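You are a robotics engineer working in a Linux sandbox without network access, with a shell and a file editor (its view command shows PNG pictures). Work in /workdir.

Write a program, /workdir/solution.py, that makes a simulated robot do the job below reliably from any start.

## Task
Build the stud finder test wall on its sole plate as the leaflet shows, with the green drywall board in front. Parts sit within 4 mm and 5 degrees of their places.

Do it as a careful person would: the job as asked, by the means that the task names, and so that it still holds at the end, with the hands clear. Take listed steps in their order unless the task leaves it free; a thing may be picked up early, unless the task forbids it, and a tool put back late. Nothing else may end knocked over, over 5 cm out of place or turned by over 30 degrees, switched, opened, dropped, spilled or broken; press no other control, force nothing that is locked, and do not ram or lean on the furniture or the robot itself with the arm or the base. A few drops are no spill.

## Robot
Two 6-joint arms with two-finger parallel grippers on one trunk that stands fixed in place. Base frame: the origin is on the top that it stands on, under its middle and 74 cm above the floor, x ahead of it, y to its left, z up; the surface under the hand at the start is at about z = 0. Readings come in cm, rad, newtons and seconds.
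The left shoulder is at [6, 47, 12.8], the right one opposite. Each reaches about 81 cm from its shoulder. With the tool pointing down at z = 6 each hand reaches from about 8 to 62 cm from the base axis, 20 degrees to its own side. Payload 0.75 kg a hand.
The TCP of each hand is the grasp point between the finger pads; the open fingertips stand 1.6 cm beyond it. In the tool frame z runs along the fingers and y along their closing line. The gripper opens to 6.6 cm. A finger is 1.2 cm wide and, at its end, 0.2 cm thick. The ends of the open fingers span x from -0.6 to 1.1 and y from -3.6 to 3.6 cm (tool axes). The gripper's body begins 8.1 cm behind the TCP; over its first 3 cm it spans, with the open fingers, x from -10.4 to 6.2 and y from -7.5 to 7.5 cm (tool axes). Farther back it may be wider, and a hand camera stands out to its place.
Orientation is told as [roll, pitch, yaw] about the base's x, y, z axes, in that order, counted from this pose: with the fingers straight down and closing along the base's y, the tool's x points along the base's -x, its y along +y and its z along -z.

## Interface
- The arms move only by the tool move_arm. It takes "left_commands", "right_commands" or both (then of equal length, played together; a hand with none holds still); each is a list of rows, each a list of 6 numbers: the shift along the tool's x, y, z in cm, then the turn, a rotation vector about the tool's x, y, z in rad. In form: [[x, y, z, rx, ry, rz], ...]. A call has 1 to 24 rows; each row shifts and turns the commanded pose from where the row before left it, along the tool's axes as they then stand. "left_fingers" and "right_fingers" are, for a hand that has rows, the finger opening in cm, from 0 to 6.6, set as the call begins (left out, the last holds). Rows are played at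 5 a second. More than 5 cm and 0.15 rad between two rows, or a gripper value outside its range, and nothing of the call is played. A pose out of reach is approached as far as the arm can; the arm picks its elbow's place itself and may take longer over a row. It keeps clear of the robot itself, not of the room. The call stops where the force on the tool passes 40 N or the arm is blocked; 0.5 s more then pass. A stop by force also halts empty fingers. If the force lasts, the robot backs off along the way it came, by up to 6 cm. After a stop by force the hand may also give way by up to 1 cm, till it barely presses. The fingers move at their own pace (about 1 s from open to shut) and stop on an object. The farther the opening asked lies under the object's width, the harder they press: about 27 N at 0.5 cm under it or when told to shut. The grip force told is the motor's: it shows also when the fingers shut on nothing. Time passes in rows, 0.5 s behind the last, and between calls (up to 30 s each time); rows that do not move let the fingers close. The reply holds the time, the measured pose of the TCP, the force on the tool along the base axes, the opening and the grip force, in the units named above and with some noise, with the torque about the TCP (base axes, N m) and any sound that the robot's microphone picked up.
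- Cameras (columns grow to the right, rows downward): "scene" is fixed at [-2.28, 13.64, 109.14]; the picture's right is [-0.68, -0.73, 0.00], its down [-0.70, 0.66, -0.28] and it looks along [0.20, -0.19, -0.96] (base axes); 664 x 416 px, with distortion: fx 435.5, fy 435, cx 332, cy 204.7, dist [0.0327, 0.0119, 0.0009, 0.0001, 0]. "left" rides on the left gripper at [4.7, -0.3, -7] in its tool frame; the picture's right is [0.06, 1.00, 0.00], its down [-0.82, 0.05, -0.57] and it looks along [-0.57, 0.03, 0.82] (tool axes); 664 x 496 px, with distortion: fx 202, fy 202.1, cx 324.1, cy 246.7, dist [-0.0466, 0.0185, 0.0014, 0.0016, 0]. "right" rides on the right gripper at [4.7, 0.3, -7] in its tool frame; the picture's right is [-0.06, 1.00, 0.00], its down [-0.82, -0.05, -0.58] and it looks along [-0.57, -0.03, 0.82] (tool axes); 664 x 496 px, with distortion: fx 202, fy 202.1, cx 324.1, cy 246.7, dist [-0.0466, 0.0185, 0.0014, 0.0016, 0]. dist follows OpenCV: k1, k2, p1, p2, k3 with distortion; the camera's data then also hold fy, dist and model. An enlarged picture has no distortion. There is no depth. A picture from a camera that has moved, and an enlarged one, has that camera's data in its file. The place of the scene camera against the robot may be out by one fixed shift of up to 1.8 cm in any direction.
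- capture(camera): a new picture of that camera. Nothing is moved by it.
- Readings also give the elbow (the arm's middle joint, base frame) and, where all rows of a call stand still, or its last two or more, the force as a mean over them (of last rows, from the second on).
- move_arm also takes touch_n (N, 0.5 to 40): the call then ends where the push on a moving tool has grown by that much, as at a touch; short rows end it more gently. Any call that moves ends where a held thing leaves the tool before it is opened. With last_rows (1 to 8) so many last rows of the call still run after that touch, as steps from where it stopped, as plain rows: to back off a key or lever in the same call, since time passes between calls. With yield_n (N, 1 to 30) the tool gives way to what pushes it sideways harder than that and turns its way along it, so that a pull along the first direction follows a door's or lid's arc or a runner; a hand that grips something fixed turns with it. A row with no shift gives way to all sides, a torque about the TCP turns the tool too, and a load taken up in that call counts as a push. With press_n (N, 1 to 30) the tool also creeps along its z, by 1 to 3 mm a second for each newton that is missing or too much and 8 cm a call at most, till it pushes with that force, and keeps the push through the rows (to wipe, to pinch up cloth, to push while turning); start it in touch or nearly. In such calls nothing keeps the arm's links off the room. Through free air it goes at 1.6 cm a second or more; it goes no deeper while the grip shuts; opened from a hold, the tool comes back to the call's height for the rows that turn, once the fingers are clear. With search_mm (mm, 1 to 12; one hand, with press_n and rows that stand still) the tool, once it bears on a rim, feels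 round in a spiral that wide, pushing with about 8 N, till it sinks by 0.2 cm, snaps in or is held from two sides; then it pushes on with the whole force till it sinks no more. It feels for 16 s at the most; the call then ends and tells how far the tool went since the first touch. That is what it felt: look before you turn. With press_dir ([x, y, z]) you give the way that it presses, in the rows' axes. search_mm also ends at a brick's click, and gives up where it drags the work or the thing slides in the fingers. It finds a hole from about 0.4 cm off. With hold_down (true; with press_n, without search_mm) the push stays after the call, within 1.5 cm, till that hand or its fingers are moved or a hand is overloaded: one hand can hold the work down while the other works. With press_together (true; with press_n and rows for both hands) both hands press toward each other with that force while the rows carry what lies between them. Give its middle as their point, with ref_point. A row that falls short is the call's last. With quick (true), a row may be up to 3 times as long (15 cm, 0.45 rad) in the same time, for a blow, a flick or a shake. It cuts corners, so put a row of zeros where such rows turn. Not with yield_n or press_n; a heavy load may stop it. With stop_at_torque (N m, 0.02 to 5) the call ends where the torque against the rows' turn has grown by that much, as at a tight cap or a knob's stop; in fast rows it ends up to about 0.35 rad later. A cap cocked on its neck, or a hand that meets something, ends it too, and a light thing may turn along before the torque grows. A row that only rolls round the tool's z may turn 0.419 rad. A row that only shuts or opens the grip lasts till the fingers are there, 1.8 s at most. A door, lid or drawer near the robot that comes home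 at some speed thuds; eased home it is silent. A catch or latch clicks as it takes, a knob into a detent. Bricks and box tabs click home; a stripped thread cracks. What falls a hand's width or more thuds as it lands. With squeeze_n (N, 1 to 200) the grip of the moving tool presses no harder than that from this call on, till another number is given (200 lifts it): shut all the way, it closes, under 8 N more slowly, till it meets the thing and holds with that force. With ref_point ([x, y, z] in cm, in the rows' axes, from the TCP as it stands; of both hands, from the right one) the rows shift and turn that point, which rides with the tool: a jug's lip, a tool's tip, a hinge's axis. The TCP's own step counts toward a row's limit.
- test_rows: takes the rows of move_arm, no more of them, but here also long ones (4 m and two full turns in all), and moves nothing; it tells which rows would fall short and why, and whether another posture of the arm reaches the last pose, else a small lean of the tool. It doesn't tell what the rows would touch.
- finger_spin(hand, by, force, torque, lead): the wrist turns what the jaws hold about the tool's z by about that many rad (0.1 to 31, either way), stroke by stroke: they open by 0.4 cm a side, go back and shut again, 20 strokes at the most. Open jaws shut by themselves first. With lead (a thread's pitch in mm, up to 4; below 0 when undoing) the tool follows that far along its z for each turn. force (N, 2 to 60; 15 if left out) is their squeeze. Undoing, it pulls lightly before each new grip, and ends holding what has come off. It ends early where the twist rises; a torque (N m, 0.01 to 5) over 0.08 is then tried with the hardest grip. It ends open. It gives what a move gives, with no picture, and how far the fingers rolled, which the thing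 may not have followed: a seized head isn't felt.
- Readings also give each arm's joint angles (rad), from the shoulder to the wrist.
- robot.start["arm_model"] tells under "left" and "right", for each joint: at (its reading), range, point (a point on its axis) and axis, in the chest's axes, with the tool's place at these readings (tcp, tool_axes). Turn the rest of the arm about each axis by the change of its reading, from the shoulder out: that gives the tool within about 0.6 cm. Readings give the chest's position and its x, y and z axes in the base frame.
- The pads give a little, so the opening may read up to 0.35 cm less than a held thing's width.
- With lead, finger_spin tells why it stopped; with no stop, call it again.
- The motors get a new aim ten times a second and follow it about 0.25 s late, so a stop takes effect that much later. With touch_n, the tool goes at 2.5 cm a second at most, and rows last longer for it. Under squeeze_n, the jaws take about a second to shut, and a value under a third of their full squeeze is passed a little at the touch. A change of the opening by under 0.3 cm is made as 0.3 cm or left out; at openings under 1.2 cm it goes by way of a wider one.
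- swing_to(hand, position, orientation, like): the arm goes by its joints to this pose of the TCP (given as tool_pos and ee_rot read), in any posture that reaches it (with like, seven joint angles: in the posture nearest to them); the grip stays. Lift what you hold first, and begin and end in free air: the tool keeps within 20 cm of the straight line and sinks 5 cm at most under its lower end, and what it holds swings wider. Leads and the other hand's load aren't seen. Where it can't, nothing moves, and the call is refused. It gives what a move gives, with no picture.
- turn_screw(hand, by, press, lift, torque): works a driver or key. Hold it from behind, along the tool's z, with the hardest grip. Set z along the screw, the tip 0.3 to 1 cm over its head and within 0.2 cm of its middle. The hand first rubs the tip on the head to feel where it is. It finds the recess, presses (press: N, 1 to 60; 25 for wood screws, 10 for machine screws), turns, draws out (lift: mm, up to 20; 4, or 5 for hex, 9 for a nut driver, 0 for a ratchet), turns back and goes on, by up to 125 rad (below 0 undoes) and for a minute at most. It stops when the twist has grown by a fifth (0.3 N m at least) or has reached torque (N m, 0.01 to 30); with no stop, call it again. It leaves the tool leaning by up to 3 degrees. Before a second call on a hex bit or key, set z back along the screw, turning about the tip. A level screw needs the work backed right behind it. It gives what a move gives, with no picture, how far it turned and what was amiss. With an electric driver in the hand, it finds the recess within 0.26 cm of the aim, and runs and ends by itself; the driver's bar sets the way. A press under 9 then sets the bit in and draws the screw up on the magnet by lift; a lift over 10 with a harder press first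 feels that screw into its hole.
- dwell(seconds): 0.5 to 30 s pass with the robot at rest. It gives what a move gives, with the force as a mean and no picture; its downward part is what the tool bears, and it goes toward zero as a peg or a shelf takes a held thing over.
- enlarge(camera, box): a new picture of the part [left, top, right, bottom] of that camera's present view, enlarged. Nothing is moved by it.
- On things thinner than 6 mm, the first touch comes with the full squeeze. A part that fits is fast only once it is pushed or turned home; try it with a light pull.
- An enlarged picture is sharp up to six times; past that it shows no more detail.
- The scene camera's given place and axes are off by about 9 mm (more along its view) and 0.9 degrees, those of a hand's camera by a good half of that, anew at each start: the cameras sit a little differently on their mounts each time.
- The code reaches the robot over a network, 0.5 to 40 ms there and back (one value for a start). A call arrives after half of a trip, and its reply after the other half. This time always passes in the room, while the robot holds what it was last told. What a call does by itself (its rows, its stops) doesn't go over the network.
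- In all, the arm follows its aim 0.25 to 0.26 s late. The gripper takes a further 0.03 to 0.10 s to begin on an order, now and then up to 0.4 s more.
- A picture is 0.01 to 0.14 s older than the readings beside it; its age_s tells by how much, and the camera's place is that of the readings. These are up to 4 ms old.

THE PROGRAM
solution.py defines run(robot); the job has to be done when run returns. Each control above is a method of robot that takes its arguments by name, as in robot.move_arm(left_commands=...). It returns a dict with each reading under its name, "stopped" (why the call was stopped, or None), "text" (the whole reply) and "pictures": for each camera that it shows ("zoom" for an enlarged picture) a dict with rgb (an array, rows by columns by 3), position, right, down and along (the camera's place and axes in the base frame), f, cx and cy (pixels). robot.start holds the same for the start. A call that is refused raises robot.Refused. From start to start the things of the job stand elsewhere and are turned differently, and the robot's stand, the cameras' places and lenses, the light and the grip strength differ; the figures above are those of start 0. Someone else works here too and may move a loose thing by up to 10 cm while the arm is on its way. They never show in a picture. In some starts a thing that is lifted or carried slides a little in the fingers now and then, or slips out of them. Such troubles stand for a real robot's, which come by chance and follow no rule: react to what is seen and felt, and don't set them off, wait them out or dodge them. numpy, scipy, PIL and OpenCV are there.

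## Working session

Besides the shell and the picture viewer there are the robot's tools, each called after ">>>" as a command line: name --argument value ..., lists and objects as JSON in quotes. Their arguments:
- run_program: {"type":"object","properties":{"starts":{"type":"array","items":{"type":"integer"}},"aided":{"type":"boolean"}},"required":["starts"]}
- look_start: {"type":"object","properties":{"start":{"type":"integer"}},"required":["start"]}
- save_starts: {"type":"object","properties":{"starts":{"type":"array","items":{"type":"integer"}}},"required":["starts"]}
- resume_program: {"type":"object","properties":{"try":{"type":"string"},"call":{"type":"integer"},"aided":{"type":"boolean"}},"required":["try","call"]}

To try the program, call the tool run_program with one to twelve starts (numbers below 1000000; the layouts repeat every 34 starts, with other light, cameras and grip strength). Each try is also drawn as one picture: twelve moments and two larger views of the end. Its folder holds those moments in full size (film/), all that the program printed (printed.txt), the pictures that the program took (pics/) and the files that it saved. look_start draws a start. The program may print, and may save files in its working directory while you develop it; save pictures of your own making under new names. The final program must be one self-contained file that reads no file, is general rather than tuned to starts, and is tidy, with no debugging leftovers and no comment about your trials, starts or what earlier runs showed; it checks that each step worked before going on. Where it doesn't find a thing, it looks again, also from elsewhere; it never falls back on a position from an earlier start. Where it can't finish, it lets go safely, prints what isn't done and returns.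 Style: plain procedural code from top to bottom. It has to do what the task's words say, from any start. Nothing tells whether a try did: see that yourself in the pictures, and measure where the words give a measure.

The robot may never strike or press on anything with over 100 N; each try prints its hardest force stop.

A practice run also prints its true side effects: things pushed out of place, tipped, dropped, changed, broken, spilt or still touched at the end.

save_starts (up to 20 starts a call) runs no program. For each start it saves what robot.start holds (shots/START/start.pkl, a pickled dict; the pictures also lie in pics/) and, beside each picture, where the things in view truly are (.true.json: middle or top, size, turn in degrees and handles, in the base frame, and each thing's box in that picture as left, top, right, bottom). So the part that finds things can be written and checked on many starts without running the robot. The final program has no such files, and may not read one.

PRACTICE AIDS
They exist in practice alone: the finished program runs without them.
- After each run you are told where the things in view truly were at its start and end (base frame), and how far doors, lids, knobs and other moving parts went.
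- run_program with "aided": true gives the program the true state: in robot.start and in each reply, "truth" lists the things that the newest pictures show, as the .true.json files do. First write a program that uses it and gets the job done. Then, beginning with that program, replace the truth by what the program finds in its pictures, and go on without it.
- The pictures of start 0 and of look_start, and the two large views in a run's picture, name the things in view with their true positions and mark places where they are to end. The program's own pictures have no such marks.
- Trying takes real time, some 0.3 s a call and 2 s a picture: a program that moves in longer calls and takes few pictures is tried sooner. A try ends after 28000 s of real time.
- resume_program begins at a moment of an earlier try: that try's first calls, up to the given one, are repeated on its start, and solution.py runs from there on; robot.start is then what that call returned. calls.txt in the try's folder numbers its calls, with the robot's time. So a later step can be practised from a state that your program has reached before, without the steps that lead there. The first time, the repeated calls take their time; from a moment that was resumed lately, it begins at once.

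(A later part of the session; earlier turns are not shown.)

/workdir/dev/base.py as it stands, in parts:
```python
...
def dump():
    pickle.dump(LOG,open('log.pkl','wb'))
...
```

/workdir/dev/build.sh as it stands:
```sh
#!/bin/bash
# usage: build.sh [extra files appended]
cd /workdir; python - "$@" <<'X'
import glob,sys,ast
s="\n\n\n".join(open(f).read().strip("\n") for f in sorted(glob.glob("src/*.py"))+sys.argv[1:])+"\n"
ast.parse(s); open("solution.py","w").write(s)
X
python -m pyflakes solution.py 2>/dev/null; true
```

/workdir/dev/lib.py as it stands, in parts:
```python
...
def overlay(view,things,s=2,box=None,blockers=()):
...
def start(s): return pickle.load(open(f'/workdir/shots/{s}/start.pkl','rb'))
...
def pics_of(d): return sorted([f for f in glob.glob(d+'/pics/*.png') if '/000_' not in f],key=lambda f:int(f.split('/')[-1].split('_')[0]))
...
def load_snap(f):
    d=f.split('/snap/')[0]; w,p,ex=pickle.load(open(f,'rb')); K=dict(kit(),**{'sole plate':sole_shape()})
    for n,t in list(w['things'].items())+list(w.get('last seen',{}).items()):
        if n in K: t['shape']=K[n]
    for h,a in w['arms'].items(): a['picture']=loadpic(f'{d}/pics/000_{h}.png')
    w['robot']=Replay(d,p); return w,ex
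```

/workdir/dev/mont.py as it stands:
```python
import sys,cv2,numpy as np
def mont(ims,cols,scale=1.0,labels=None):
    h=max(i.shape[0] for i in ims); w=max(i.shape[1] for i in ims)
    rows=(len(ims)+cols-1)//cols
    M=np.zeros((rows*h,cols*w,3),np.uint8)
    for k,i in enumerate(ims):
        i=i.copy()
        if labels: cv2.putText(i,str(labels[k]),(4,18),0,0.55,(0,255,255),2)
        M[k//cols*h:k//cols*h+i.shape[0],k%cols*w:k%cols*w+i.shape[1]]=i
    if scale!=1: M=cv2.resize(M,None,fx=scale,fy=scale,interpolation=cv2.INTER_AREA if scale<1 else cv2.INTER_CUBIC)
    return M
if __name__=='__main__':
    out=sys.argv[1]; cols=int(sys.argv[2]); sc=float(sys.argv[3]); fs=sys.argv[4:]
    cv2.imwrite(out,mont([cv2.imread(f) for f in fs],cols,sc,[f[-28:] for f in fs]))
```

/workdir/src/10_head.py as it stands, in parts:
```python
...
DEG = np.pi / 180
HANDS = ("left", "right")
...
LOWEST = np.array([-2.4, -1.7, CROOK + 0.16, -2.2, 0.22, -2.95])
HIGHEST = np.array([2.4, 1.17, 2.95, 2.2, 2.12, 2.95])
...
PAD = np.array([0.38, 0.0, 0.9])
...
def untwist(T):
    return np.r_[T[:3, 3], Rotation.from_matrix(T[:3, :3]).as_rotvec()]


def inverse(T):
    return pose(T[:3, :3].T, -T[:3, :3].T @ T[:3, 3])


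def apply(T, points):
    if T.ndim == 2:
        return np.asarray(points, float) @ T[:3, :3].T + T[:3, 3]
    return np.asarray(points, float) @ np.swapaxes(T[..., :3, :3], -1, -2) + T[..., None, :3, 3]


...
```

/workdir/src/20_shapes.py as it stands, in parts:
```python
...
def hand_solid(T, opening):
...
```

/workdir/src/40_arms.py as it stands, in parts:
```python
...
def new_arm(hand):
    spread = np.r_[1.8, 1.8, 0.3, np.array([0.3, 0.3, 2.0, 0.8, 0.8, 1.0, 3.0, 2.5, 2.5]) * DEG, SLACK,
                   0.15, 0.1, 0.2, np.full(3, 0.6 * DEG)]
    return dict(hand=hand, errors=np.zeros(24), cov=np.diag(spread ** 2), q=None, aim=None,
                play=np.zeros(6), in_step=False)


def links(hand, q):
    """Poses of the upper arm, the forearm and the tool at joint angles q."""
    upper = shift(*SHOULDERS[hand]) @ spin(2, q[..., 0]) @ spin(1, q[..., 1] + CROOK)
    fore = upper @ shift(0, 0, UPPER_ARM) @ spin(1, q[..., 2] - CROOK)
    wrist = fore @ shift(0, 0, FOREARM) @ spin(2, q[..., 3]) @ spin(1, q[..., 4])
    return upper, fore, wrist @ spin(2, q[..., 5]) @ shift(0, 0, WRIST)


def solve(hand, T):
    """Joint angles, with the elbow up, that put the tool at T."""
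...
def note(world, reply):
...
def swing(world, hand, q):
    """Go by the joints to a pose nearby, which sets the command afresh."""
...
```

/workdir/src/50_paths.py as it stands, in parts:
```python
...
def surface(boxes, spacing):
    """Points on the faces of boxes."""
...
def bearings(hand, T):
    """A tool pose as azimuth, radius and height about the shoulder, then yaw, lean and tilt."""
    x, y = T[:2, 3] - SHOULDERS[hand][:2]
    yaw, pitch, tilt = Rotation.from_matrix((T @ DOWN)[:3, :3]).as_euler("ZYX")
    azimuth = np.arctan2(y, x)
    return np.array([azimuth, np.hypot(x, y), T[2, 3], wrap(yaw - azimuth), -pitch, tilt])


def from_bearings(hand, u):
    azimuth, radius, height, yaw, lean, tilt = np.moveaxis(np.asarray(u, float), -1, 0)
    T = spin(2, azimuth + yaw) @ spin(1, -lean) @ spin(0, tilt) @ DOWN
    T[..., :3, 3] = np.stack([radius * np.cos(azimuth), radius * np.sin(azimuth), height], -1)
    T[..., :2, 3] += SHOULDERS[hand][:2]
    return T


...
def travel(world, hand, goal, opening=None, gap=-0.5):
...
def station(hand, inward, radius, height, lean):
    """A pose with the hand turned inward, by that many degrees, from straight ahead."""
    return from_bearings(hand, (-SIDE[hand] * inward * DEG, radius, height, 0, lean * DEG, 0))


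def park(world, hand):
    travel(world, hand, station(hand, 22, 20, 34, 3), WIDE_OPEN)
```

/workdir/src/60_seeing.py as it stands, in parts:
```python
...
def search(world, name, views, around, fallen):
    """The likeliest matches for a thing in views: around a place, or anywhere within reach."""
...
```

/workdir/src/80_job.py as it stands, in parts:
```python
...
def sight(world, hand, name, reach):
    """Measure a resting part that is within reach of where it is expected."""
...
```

View /tmp/m1.png

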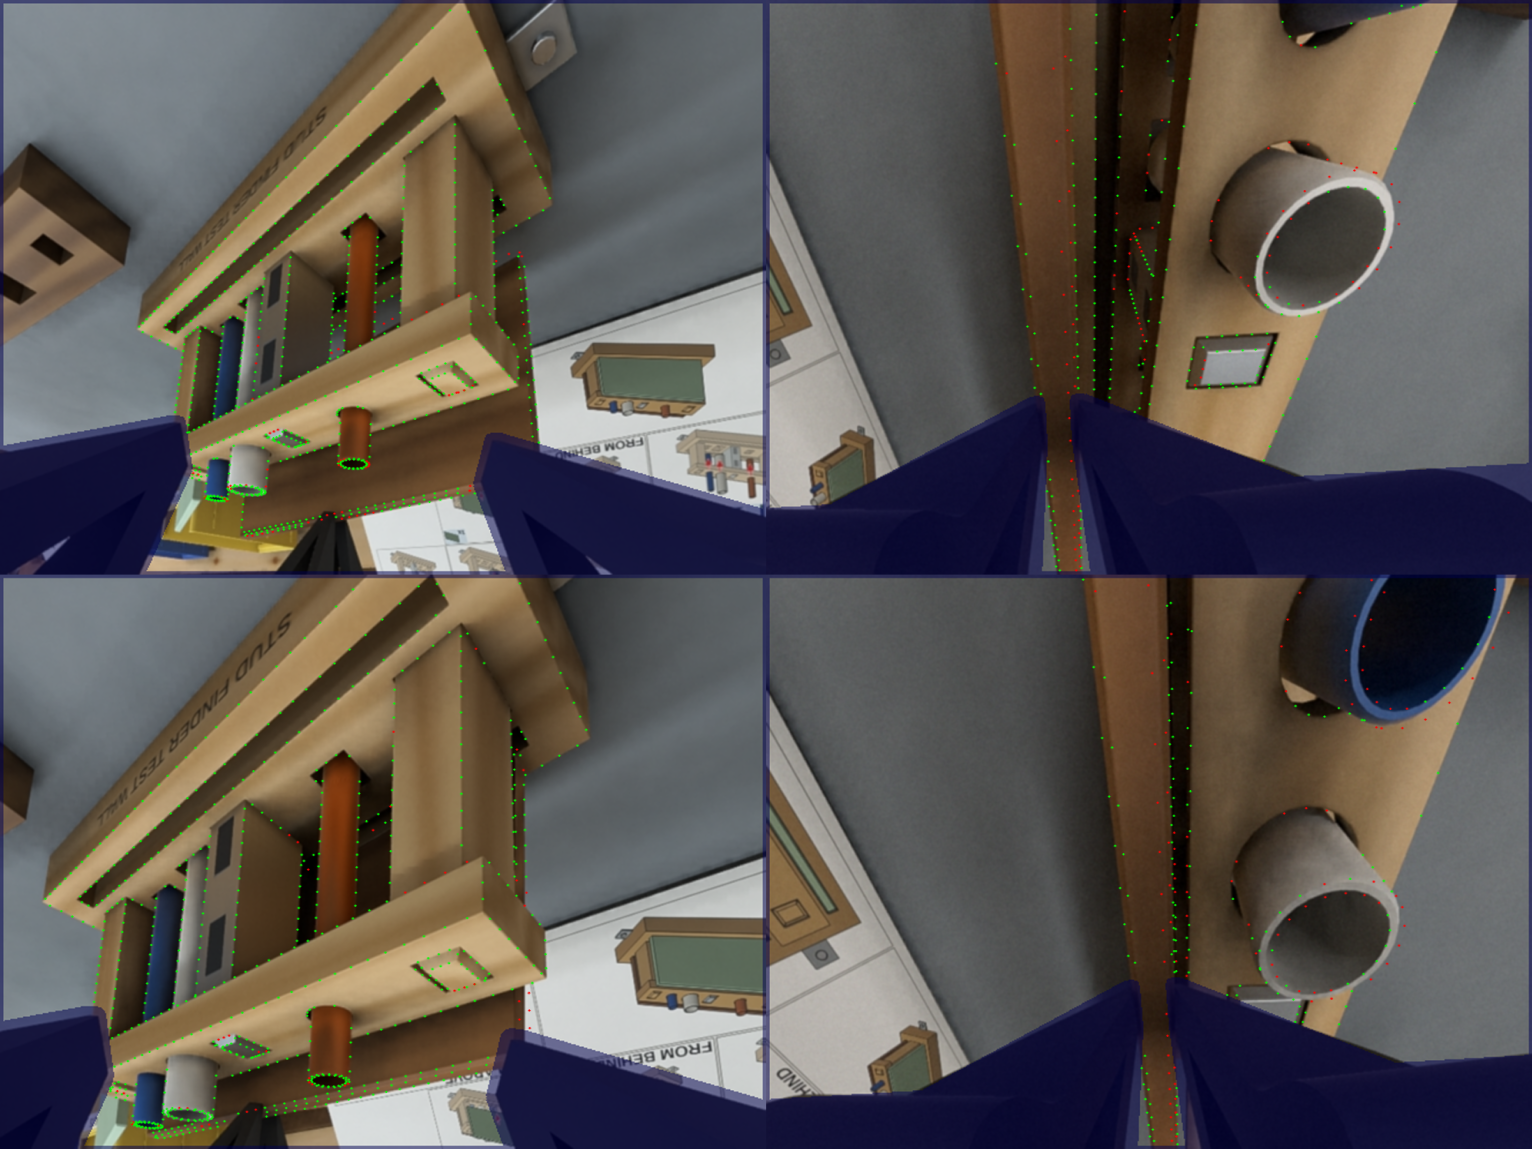

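```bash
cd /workdir/dev && cat > rs.py <<'E'
import lib
from lib import *
def resight(f):
    w,ex=load_snap(f); hand,name,reach=ex; V=[]; f0=lib.fit; T0=w['things'][name]['T']
    def fit(views,things,*a): f0(views,things,*a); V.append((views[0],things[name]))
    lib.fit=fit
    try: lib.sight(w,*ex)
    except Trouble as e: print(e)
    lib.fit=f0; v,t=V[-1]; print(name,t['matched'],t['seen'],'view moved',untwist(inverse(v['prior'])@v['T'])*[1,1,1,57,57,57],'thing',untwist(inverse(T0)@t['T'])*[1,1,1,57,57,57],'sd',np.sqrt(np.diag(v['cov']))*[1,1,1,57,57,57])
    return w,v,t,name
if __name__=='__main__':
    ims=[]
    for a in sys.argv[1:]:
        d,c=a.split(':'); w,v,t,n=resight(glob.glob('/workdir/runs/%s/snap/%04d_sight.pkl'%(d,int(c)))[0])
        ims.append(overlay(v,[t],1.5,blockers=[o for k,o in w['things'].items() if k!=n]))
    cv2.imwrite('/tmp/m1.png',mont(ims,2,.8))
E
python rs.py 014_start2:563 014_start2:569 014_start16:636 014_start2:246
```

```text
plywood board 60 106 view moved [ 0.02  0.    0.13 -0.16 -0.01  0.02] thing [ 0.25 -0.12  0.   -0.39  0.   -0.09] sd [0.27 0.22 0.3  0.62 0.46 0.45]
plywood board 93 122 view moved [-0.    0.07  0.32 -0.38 -0.14  0.04] thing [ 0.69 -0.69  0.   -3.12 -0.01  0.44] sd [0.26 0.24 0.25 0.58 0.45 0.46]
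the plywood board is no longer where it was
plywood board 59 136 view moved [ 0.01  0.    0.02 -0.02  0.01 -0.  ] thing [ 0.06 -0.32  0.03 -0.56  0.   -1.26] sd [0.24 0.22 0.28 0.59 0.42 0.46]
the top plate is no longer where it was
top plate 12 150 view moved [ 0.01  0.    0.   -0.    0.01  0.  ] thing [ 0.6   0.77 -0.   -0.   -0.    1.03] sd [0.29 0.23 0.2  0.49 0.53 0.51]
```

View /tmp/m1.png

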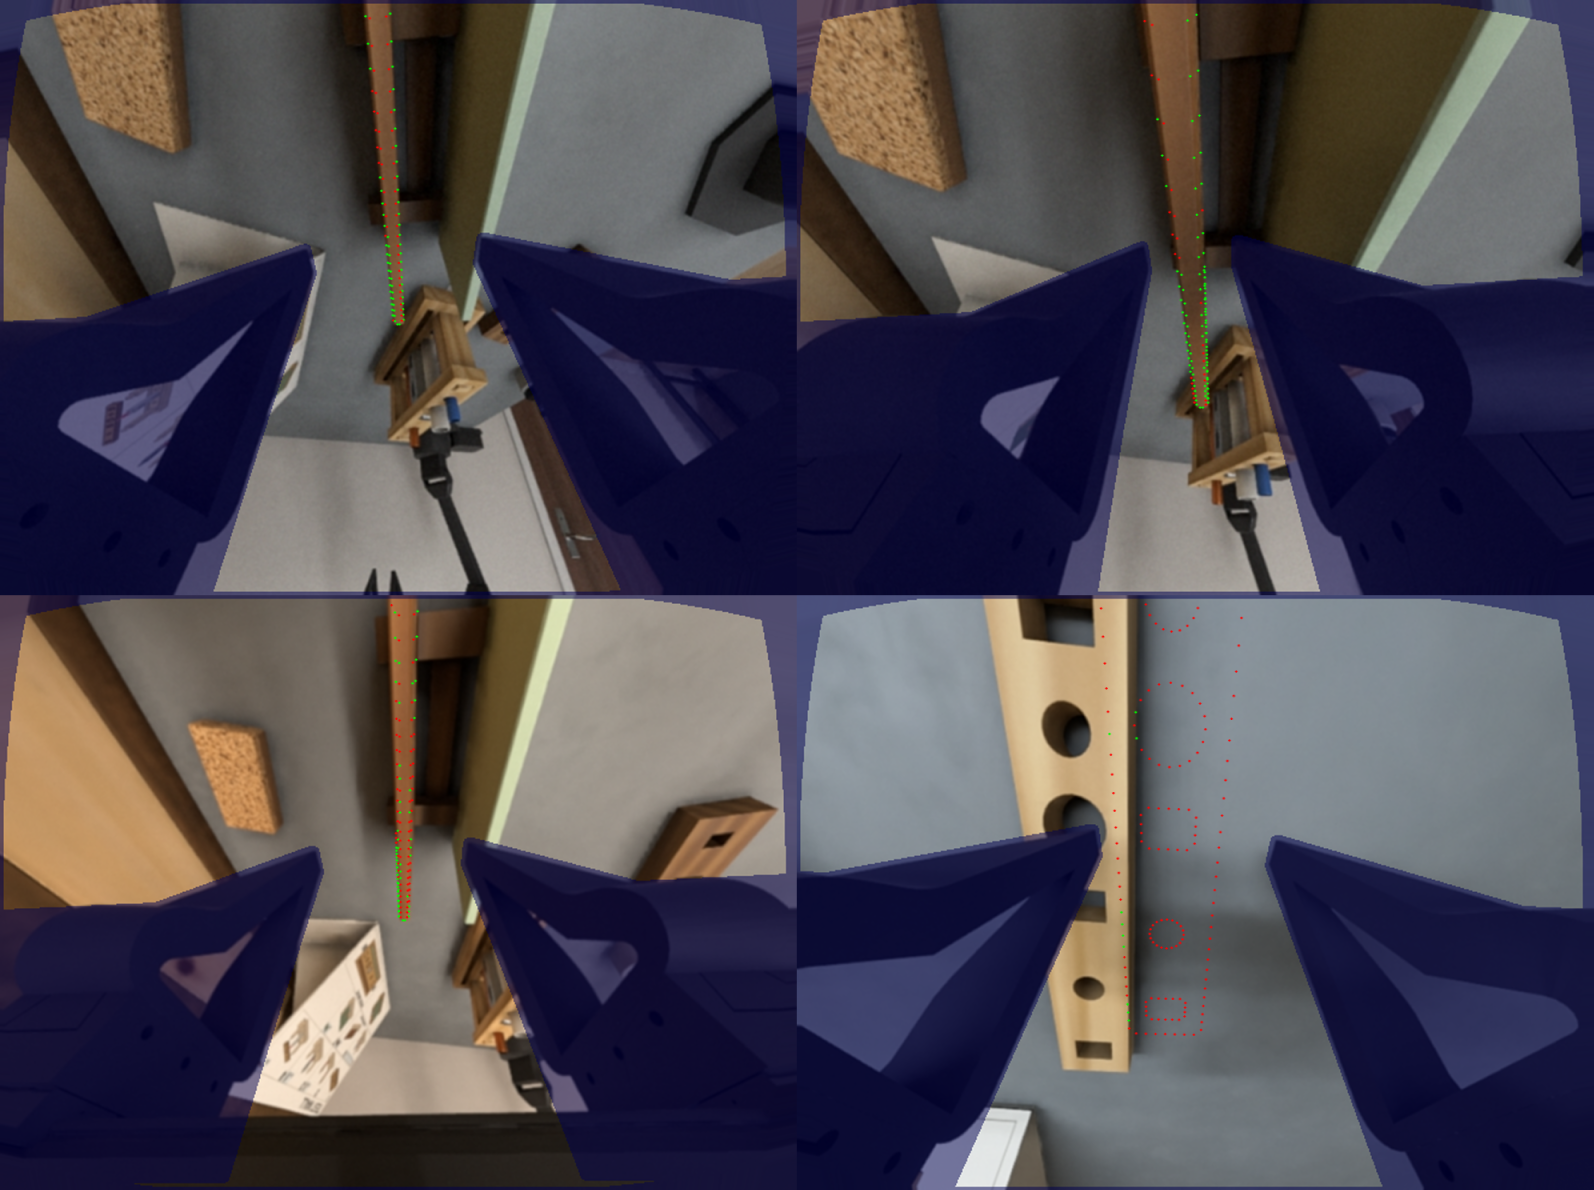

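```bash
cd /workdir/dev && cat > t4.py <<'E'
from lib import *
for d in sorted(glob.glob('/workdir/runs/014_*')):
    out={}
    for f in sorted(glob.glob(d+'/snap/*_watch.pkl')):
        w,p,ex=pickle.load(open(f,'rb')); n=ex[0][0]; t=w['things'][n]
        if t.get('hand'):
            G=t['grip']; k=int(abs(G[1,1])>.7)
            if 'pipe' in n or 'conduit' in n: v=(np.degrees(G[1,2]),0); y=apply(G,(0,0,13.8))[1]
            else:
                nrm=G[:3,k]*np.sign(G[1,k]); v=(np.degrees(-nrm[2]),np.degrees(nrm[0])); y=-(apply(inverse(G),PAD)[k])*np.sign(G[1,k])
            out.setdefault((t['hand'],n),[]).append((*v,y*10))
    print(d[-8:])
    for k,v in sorted(out.items()): v=np.array(v); print('  %-5s %-14s'%k,v[0],v[min(2,len(v)-1)],v[-1])
fs=pics_of('/workdir/runs/014_start2'); im=cv2.imread(fs[180]); 
for r in (20,100,200): 
    row=im[r-3:r+4].mean((0,2)); g=np.abs(np.diff(row)); print(r,[(i,int(g[i])) for i in range(170,330) if g[i]>1.5 and g[i]>=g[i-2:i+3].max()])
cv2.imwrite('/tmp/m1.png',cv2.resize(cv2.convertScaleAbs(im[0:200,170:330],alpha=2),None,fx=3,fy=3))
E
python t4.py
```

```text
_start12
  left  pine stud 1    [-0.09  0.57  0.01] [-0.2   0.3   0.07] [-0.1   0.25  0.16]
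  left  pine stud 2    [-0.18  0.12 -0.  ] [ 0.63 -0.06  0.14] [ 0.33 -0.5   0.02]
  left  steel stud     [ 0.08  0.3  -0.  ] [0.21 0.15 0.13] [0.23 0.11 0.15]
_start16
  left  copper pipe    [-0.08  0.    0.  ] [-0.18  0.    0.18] [-0.06  0.    0.24]
  left  pine stud 1    [-0.05  0.04  0.  ] [ 0.72 -0.21  0.18] [ 0.68 -0.3   0.22]
  left  pine stud 2    [0.28 0.04 0.01] [ 0.65 -0.46  0.11] [ 0.51 -0.56  0.16]
  left  steel stud     [-0.06 -0.05 -0.  ] [-0.16  0.05  0.21] [-0.13  0.09  0.26]
  left  top plate      [-0.24  0.15 -0.01] [0.07 0.17 0.14] [0.06 0.16 0.14]
  right blue conduit   [0.3 0.  0. ] [0.24 0.   0.02] [0.61 0.   0.34]
  right plywood board  [ 0.15  0.03 -0.  ] [ 0.68 -0.   -0.24] [1.66 3.45 2.43]
  right white pipe     [0.2 0.  0. ] [ 0.09  0.   -0.32] [-0.09  0.   -0.3 ]
4_start2
  left  pine stud 2    [0.15 0.01 0.  ] [-0.26 -0.3   0.15] [-0.26 -0.22  0.17]
  left  steel stud     [ 0.2  -0.24  0.01] [ 0.79 -0.01  0.14] [0.75 0.1  0.19]
  left  top plate      [-0.11  0.2  -0.  ] [-0.12  0.17  0.19] [-0.07  0.17  0.2 ]
  right blue conduit   [ 0.13  0.   -0.  ] [-0.3   0.   -0.04] [0.11 0.   0.05]
  right copper pipe    [-0.42  0.    0.  ] [-0.37  0.   -0.05] [-0.24  0.    0.03]
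  right pine stud 1    [ 0.24  0.35 -0.  ] [ 0.08 -0.04  0.04] [0.34 0.27 0.06]
  right plywood board  [ 0.31 -0.05 -0.01] [ 3.18 -0.59 -0.66] [ 2.73  1.83 -0.25]
  right white pipe     [0.22 0.   0.  ] [ 0.14  0.   -0.33] [ 0.43  0.   -0.2 ]
4_start7
  left  pine stud 1    [-0.19 -0.03 -0.  ] [ 0.01 -0.46  0.2 ] [-0.   -0.4   0.24]
  left  pine stud 2    [-0.19 -0.3   0.  ] [-0.26 -0.25  0.16] [-0.23 -0.24  0.25]
  left  steel stud     [ 0.18 -0.45  0.  ] [-0.11 -0.58  0.2 ] [-0.   -0.57  0.18]
20 [(177, 2), (184, 1), (194, 8), (197, 2), (202, 8), (208, 2), (217, 1), (221, 1), (228, 1), (239, 1), (244, 1), (255, 5), (263, 6), (270, 1), (285, 24), (296, 5), (306, 8), (310, 9), (324, 2), (329, 2)]
100 [(174, 2), (189, 2), (193, 2), (198, 2), (201, 2), (204, 3), (211, 7), (220, 1), (224, 1), (227, 2), (242, 1), (258, 5), (265, 3), (272, 2), (278, 2), (284, 23), (288, 3), (292, 3), (297, 2), (304, 9), (307, 15), (310, 1), (313, 2)]
200 [(172, 1), (175, 2), (193, 1), (203, 1), (204, 1), (210, 1), (215, 6), (222, 7), (228, 2), (239, 1), (244, 2), (262, 3), (267, 7), (271, 1), (284, 27), (295, 2), (300, 9), (303, 11), (308, 2), (315, 1), (319, 1), (323, 2), (328, 1)]
```

```bash
cd /workdir && cat > dev/x_self.py <<'E'
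def run(robot):
    import pickle
    world = dict(robot=robot, arms={h: new_arm(h) for h in HANDS}, things={})
    note(world, robot.start); log=[]; rng=np.random.default_rng(0)
    for h,arm in world['arms'].items():
        swing(world, h, arm["q"] + (0, -0.22, 0.06, 0, 0.06, 0)); park(world, h)
    hand='left'; arm=world['arms'][hand]
    travel(world, hand, station(hand,22,28,30,5))
    A=links(hand,arm['aim'])[2]
    while len(log)<600:
        az=rng.uniform(-100,50)*DEG; T=from_bearings(hand,(az,rng.uniform(11,22),rng.choice([rng.uniform(1,14),rng.uniform(1,34)]),rng.uniform(-165,165)*DEG,rng.choice([0,0,rng.uniform(-15,25)])*DEG,0))
        q=solve(hand,T)
        if not ((q>LOWEST-.1)&(q<HIGHEST+.1)).all(): continue
        u=bearings(hand,T); u[1]+=8; u[2]=min(u[2],24); B=from_bearings(hand,u); u[3]/=2; C=from_bearings(hand,u)
        r=robot.test_rows(left_commands=[untwist(inverse(a)@b).tolist() for a,b in ((A,C),(C,B),(B,T))]); log.append((T,q,r['text'],sorted(r)))
    pickle.dump(log,open('self.pkl','wb')); print(log[0][3])
E
dev/build.sh dev/x_self.py; python -c "
import pickle;s=pickle.load(open('shots/0/start.pkl','rb'));print([j['range'] for j in s['arm_model']['left']['joints']] if 'joints' in s['arm_model']['left'] else s['arm_model']['left'])" | cut -c1-600
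```

```text
{'at': [1.10741, 0.62029, 0.0, 0.68399, 0.00122, 1.86017, 1.09816], 'range': [[-3.05433, 3.05433], [-1.81514, 1.22173], [0.0, 0.0], [0.03491, 3.10669], [-3.05433, 3.05433], [-1.8326, 2.19911], [-3.05433, 3.05433]], 'point': [[6.0, 47.0, -4.8], [6.0, 47.0, 0.0], [6.0, 47.0, 0.0], [15.96, 27.07, 20.95], [24.59, 9.81, 26.22], [28.9, 1.18, 28.85], [28.78, 1.39, 18.38]], 'axis': [[0.0, 0.0, -1.0], [0.8945, 0.447, 0.0], [0.0, 0.0, 0.0], [0.8945, 0.447, 0.0], [-0.4313, 0.8629, -0.2633], [0.8947, 0.4467, -0.0012], [0.0113, -0.0199, 0.9997]], 'slides': [False, False, False, False, False, False, False],
```

>>> run_program --starts '[7]' --aided true

```text
start 7: the program ran to its end; ended at 31 s after 606 calls; force stops 0; side effects: none; picture: runs/015_start7/film.png
truly, at the start (base frame, cm): pine stud middle [20.8, 33.4, 6.7], turned -89.0 degrees; steel stud middle [30.0, 56.8, 6.7], turned -80.0 degrees; pine stud middle [32.9, 43.0, 6.7], turned 18.0 degrees; top plate middle [20.8, 50.2, 0.9], turned -77.0 degrees; copper pipe middle [15.3, 0.7, 8.5], turned -74.0 degrees; white pipe middle [17.1, -5.6, 8.5], turned -74.0 degrees; blue conduit middle [18.9, -11.8, 8.5], turned -74.0 degrees; drywall board middle [30.3, -19.7, 7.3], turned -92.0 degrees; plywood board middle [36.3, -19.9, 7.3], turned -92.0 degrees; pipe block middle [17.1, -5.6, 1.5], turned -74.0 degrees; board stand middle [33.3, -19.8, 1.3], turned -92.0 degrees; test wall leaflet middle [54.1, 23.8, 13.3], turned -87.0 degrees; sanding block middle [67.0, -13.0, 1.5], turned -98.0 degrees
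truly, at the end (base frame, cm): pine stud middle [20.8, 33.4, 6.7], turned -89.0 degrees; steel stud middle [30.0, 56.8, 6.7], turned -80.0 degrees; pine stud middle [32.9, 43.0, 6.7], turned 18.0 degrees; top plate middle [20.8, 50.2, 0.9], turned -77.0 degrees; copper pipe middle [15.3, 0.7, 8.5], turned -74.0 degrees; white pipe middle [17.1, -5.6, 8.5], turned -74.0 degrees; blue conduit middle [18.9, -11.8, 8.5], turned -74.0 degrees; drywall board middle [30.3, -19.7, 7.3], turned -92.0 degrees; plywood board middle [36.3, -19.9, 7.3], turned -92.0 degrees; test wall leaflet middle [54.1, 23.8, 13.3], turned -87.0 degrees; board stand middle [33.3, -19.8, 1.3], turned -92.0 degrees
['left hand would fall short', 'pictures', 'stopped', 'text', 'truth']
```

```bash
cd /workdir/dev && cat > t5.py <<'E'
from lib import *
import re,collections
L=pickle.load(open('/workdir/runs/015_start7/self.pkl','rb'))
print(collections.Counter(re.sub(r'[\d.]+ (cm|rad)','#',t)[:150] for T,q,t,k in L).most_common(9))
P=surface(hand_solid(None,6.6)['shape']['boxes'],1.)
R=[]
for T,q,t,k in L:
    body='body' in t or 'itself' in t; ok='short' not in t or 'no row' in t.lower()
    m=re.search(r'row 3[^;]*; short by ([\d.]+)',t); 
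    X=apply(T,P)-(6,47,0); r=np.hypot(X[:,0],X[:,1]); u=bearings('left',T)
    R.append((body,ok,float(m[1]) if m else 0,r[X[:,2]<16].min(initial=30),*u,q[2],q[4]))
R=np.array(R); pickle.dump(R,open('/tmp/R.pkl','wb'))
im=np.full((520,1500,3),255,np.uint8)
for b,ok,s,g,az,r,z,yaw,lean,_,q2,q4 in R:
    col=(0,0,255) if b else (0,160,0) if ok else (255,120,0)
    cv2.circle(im,(int((r-10)*38),int(510-z*14.5)),3,col,-1)
    if z<10: cv2.circle(im,(500+int((r-10)*38),int(260-yaw*80)),3,col,-1); cv2.circle(im,(1000+int(g*28),int(260-az*120)),3,col,-1)
cv2.imwrite('/tmp/m1.png',im)
E
python t5.py
```

```text
[('every row is in reach', 482), ("left hand would fall short: row 3 (row 3: the arm would meet the robot's body; short by # and #; no clear posture reaches the last pose from here)", 76), ("left hand would fall short: row 3 (row 3: the arm would meet the robot's body; short by # and #; no clear posture reaches the last pose from here; it ", 40), ("left hand would fall short: row 3 (row 3: the arm would meet the robot's body; short by # and #; another posture of the arm reaches the last pose)", 2)]
```

View /tmp/m1.png

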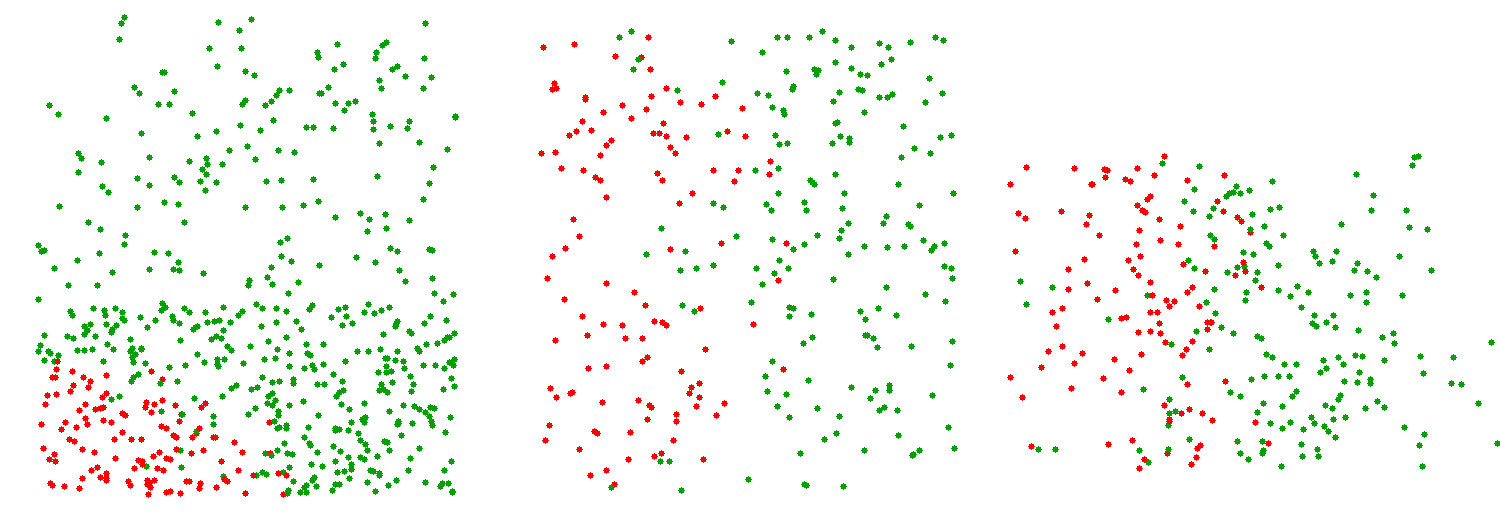

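```bash
cd /workdir/dev && cat > t6.py <<'E'
from lib import *
R=pickle.load(open('/tmp/R.pkl','rb')); B=R[(R[:,0]>0)&(R[:,2]>0)]
rows=sorted([(round(yaw/DEG),round(r+s,1),round(z,1),round(lean/DEG),round(az/DEG)) for b,ok,s,g,az,r,z,yaw,lean,_,q2,q4 in B if z<6.5])
print([r[:3]+r[4:] for r in rows if r[3]==0])
print([r for r in rows if r[3]!=0])
print(sorted([(round(z,1),round(r+s,1),round(yaw/DEG),round(lean/DEG)) for b,ok,s,g,az,r,z,yaw,lean,_,q2,q4 in B if z>=6.5]))
E
python t6.py | tr -d ' ' | sed 's/np.float64//g; s/(\([0-9.]*\))/\1/g'
```

```text
[(-160,13.9,4.8,-25),(-151,16.3,2.5,-66),(-143,16.6,4.1,-61),(-143,17.1,2.0,22),(-124,18.1,2.9,-45),(-123,17.2,3.9,0),(-118,17.5,3.5,-14),(-116,17.7,4.2,19),(-114,18.3,1.8,23),(-110,17.2,5.0,-20),(-105,16.9,5.2,-89),(-104,17.8,1.9,-93),(-101,17.6,3.4,-39),(-98,18.0,1.5,-77),(-92,17.4,3.9,-30),(-92,17.8,1.9,43),(-78,18.6,1.1,-88),(-76,18.1,2.1,44),(-70,18.6,2.0,40),(-58,18.1,3.3,23),(-54,16.9,5.9,44),(-47,17.2,3.6,-86),(-40,17.5,2.1,-11),(-35,16.0,1.8,-73),(-28,16.5,1.6,-14),(-17,15.3,2.1,-22),(17,17.0,1.5,30),(41,15.5,6.1,-11),(47,16.9,5.0,-34),(62,17.5,2.8,2),(64,16.7,2.7,-73),(70,17.7,3.9,18),(76,17.3,5.9,36),(81,16.6,3.5,-71),(86,17.1,6.0,-25),(87,17.9,1.9,-33),(88,19.0,1.1,13),(89,17.6,1.2,-39),(90,17.4,4.9,-28),(92,17.3,5.7,38),(92,17.7,2.0,20),(93,17.8,2.8,26),(98,17.3,2.8,-15),(99,17.7,4.2,-27),(101,17.7,4.9,-30),(106,16.0,6.1,-5),(108,17.4,4.0,-58),(111,16.9,5.3,7),(113,17.8,1.2,-77),(117,17.6,5.0,16),(122,18.0,1.7,-41),(123,16.3,5.6,-53),(126,17.3,3.8,-43),(145,15.3,4.8,20),(146,14.8,3.6,-56),(155,14.9,4.7,4),(160,16.3,1.0,-50)]
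[(-138,16.0,5.8,1,-32),(-129,17.9,5.2,-13,39),(-124,16.9,1.7,19,-57),(-111,16.9,1.5,19,-22),(-103,18.1,2.1,-2,40),(-95,17.7,2.0,-12,-30),(-89,17.5,5.6,13,28),(-73,18.1,3.1,12,-25),(-56,17.5,3.3,6,-88),(-46,17.1,2.4,6,-76),(-44,17.6,2.0,-1,38),(-23,14.6,2.9,-10,6),(-15,20.1,2.5,19,-43),(7,14.9,1.3,-4,-6),(8,12.9,6.1,-2,-35),(12,18.1,2.4,12,-7),(12,19.7,3.4,20,-95),(56,18.9,4.6,21,-19),(61,17.9,6.0,16,-30),(64,18.1,5.0,22,-2),(65,17.4,5.6,-1,17),(74,18.3,2.2,8,38),(91,17.6,3.7,-3,-46),(91,17.9,4.0,-7,38),(116,16.8,6.3,-9,-19),(136,16.7,1.5,9,-4),(152,17.2,4.2,-14,36)]
[(6.5,17.0,-56,0),(6.6,16.1,-80,0),(6.7,15.3,-47,0),(6.7,16.2,117,-10),(6.8,14.9,-136,6),(6.9,16.7,59,9),(7.0,16.6,57,0),(7.1,15.0,-33,0),(7.1,15.4,-46,-8),(7.1,16.5,111,15),(7.2,15.5,115,24),(7.2,16.0,76,0),(7.3,14.5,-130,3),(7.3,15.0,-141,0),(7.3,16.3,-64,16),(7.4,15.7,108,7),(7.6,15.5,-45,-11),(7.7,16.0,-102,0),(7.9,13.7,-14,16),(7.9,15.7,123,0),(8.0,14.6,45,0),(8.2,15.9,-96,0),(8.4,16.4,-78,0),(8.6,14.1,29,-10),(8.9,12.8,-154,0),(9.0,14.7,57,0),(9.1,14.8,77,0),(9.1,15.7,64,0),(9.2,12.0,2,0),(9.3,15.6,82,0),(9.5,14.6,-105,0),(9.6,14.9,-95,0),(9.7,14.6,-98,0),(10.2,12.6,-25,-4)]
```

```bash
cd /workdir && sed -n 5,22p runs/014_start2/log.txt | cut -c1-330 | sed 's/  */ /g'; sed -n 36,47p runs/014_start2/calls.txt | cut -c1-160; grep "STOCK" runs/014_start2/log.txt | sed -n 3p | cut -c1-400; grep "STOCK" runs/014_start16/log.txt | sed -n 1p | cut -c1-500
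```

```text
[30 p11] sight moved [-0.2 0.08 -0.09] m 100/108 | true [19.6 11.7 6.7] est-true [-0.77 -0.27 -0.03] tilt 0
[36 p12] sight moved [-0.01 0.03 0.04] m 93/108 | true [19.6 11.7 6.7] est-true [-0.75 -0.22 -0.03] tilt 0
[39 p13] sight moved [-0.01 0.09 -0.06] m 84/108 | true [19.6 11.7 6.7] est-true [-0.8 -0.24 -0.03] tilt 0
[45 p13] STOPPED move_arm stopped in row 4 (right hand): the held thing left the tool; the commanded pose is now the measured one
[45 p13] TROUBLE in play the right arm was stopped: stopped in row 4 (right hand): the held thing left the tool; the commanded pose is now the measured one
[45 p13] TROUBLE in pick the right arm was stopped: stopped in row 4 (right hand): the held thing left the tool; the commanded pose is now the measured one
[45 p13] PUT BACK pine stud 1
[46 p13] TROUBLE in play the pine stud 1 slipped out of the fingers
[71 p23] STOCK {'leaflet': (62.3, 1.6, 1.1, 1.4), 'top plate': (27.1, 33.6, 0.9, 3.7), 'drywall board': (40.9, -36.5, 7.3, 1.2), 'pine stud 2': (42.4, 13.8, 5.7, 1.4), 'copper pipe': (18.8, -13.7, 8.5, 1.4), 'blue conduit': (16.2, -26.6, 8.5, 2.5), 'white pipe': (17.5, -20.2, 8.5, 2.8), 'steel stud': (39.5, 21.7, 5.6, 1.9), 'ply
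[71 p23] CHOOSE pine stud 1 right lean 28 pad [0. 0. 9.8] to [ 30.43 -14.08 1.2 ] True t=220
[74 p24] sight moved [-0.23 0.02 0.1 ] m 97/108 | true [18.2 12.8 6.7] est-true [-0.7 -0.29 -0.04] tilt 0
[80 p25] sight moved [-0.1 0.05 -0.06] m 92/108 | true [18.2 12.8 6.7] est-true [-0.71 -0.31 -0.04] tilt 0
[83 p26] sight moved [-0.04 0.1 -0. ] m 95/106 | true [18.2 12.8 6.7] est-true [-0.78 -0.28 -0.04] tilt 0
[86 p26] PICK opening 3.71
[88 p27] watch*1 foot [-0.27 0.05 17. ] lean [-0.22 0.25] yaw -0.2 m 36/36 sole 100/100 dgrip [-0.01 0. 0.08] [-0. -0.2 0.2] | true [ 31. -13.5 24.9] est-true [-0.5 -0.29 -0.05] tilt 0
[92 p27] post left eye-work [-21.11 -1.9 18.64]
[94 p29] watch*2 foot [0.18 0.08 4.66] lean [-0.1 -0.33] yaw -0.2 m 153/174 sole 283/285 dgrip [-0.04 0. -0.06] [0.2 0.3 0.2] | true [ 31. -14. 12.5] est-true [-0.52 -0.25 0.01] tilt 0
[95 p29] steer 3.10 (1) foot [0.02 0.07 3.2 ] lean [ 0.02 -0.05] yaw -0.5 Fz 1
36 86.7 s capture
37 89.4 s move_arm
38 90.5 s move_arm
39 90.5 s capture
40 91.8 s move_arm
41 92.7 s move_arm
42 93.7 s move_arm
43 96.0 s move_arm
44 98.6 s move_arm
45 100.4 s move_arm
46 102.5 s move_arm
47 105.3 s move_arm
[272 p89] STOCK {'leaflet': (62.4, 1.6, 1.1, 1.4), 'drywall board': (41.0, -36.5, 7.3, 1.6), 'plywood board': (46.6, -34.3, 7.3, 1.1), 'copper pipe': (18.8, -13.8, 8.5, 2.1), 'blue conduit': (16.3, -26.5, 8.5, 2.6), 'white pipe': (17.5, -20.2, 8.5, 2.8), 'top plate': (30.6, 28.9, 0.9, 4.1)}
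[48 p20] STOCK {'leaflet': (56.6, 19.9, 1.1, 1.1), 'top plate': (5.4, 22.2, 0.9, 2.1), 'drywall board': (38.3, -31.9, 7.3, 1.6), 'plywood board': (45.0, -31.4, 7.3, 0.9), 'pine stud 1': (28.2, 34.7, 5.7, 1.6), 'pine stud 2': (35.8, 13.5, 5.7, 1.0), 'blue conduit': (11.0, -23.9, 8.5, 1.6), 'white pipe': (9.4, -17.5, 8.3, 1.5), 'steel stud': (33.5, 27.8, 5.6, 1.7), 'copper pipe': (7.8, -11.2, 8.5, 2.1)}
```

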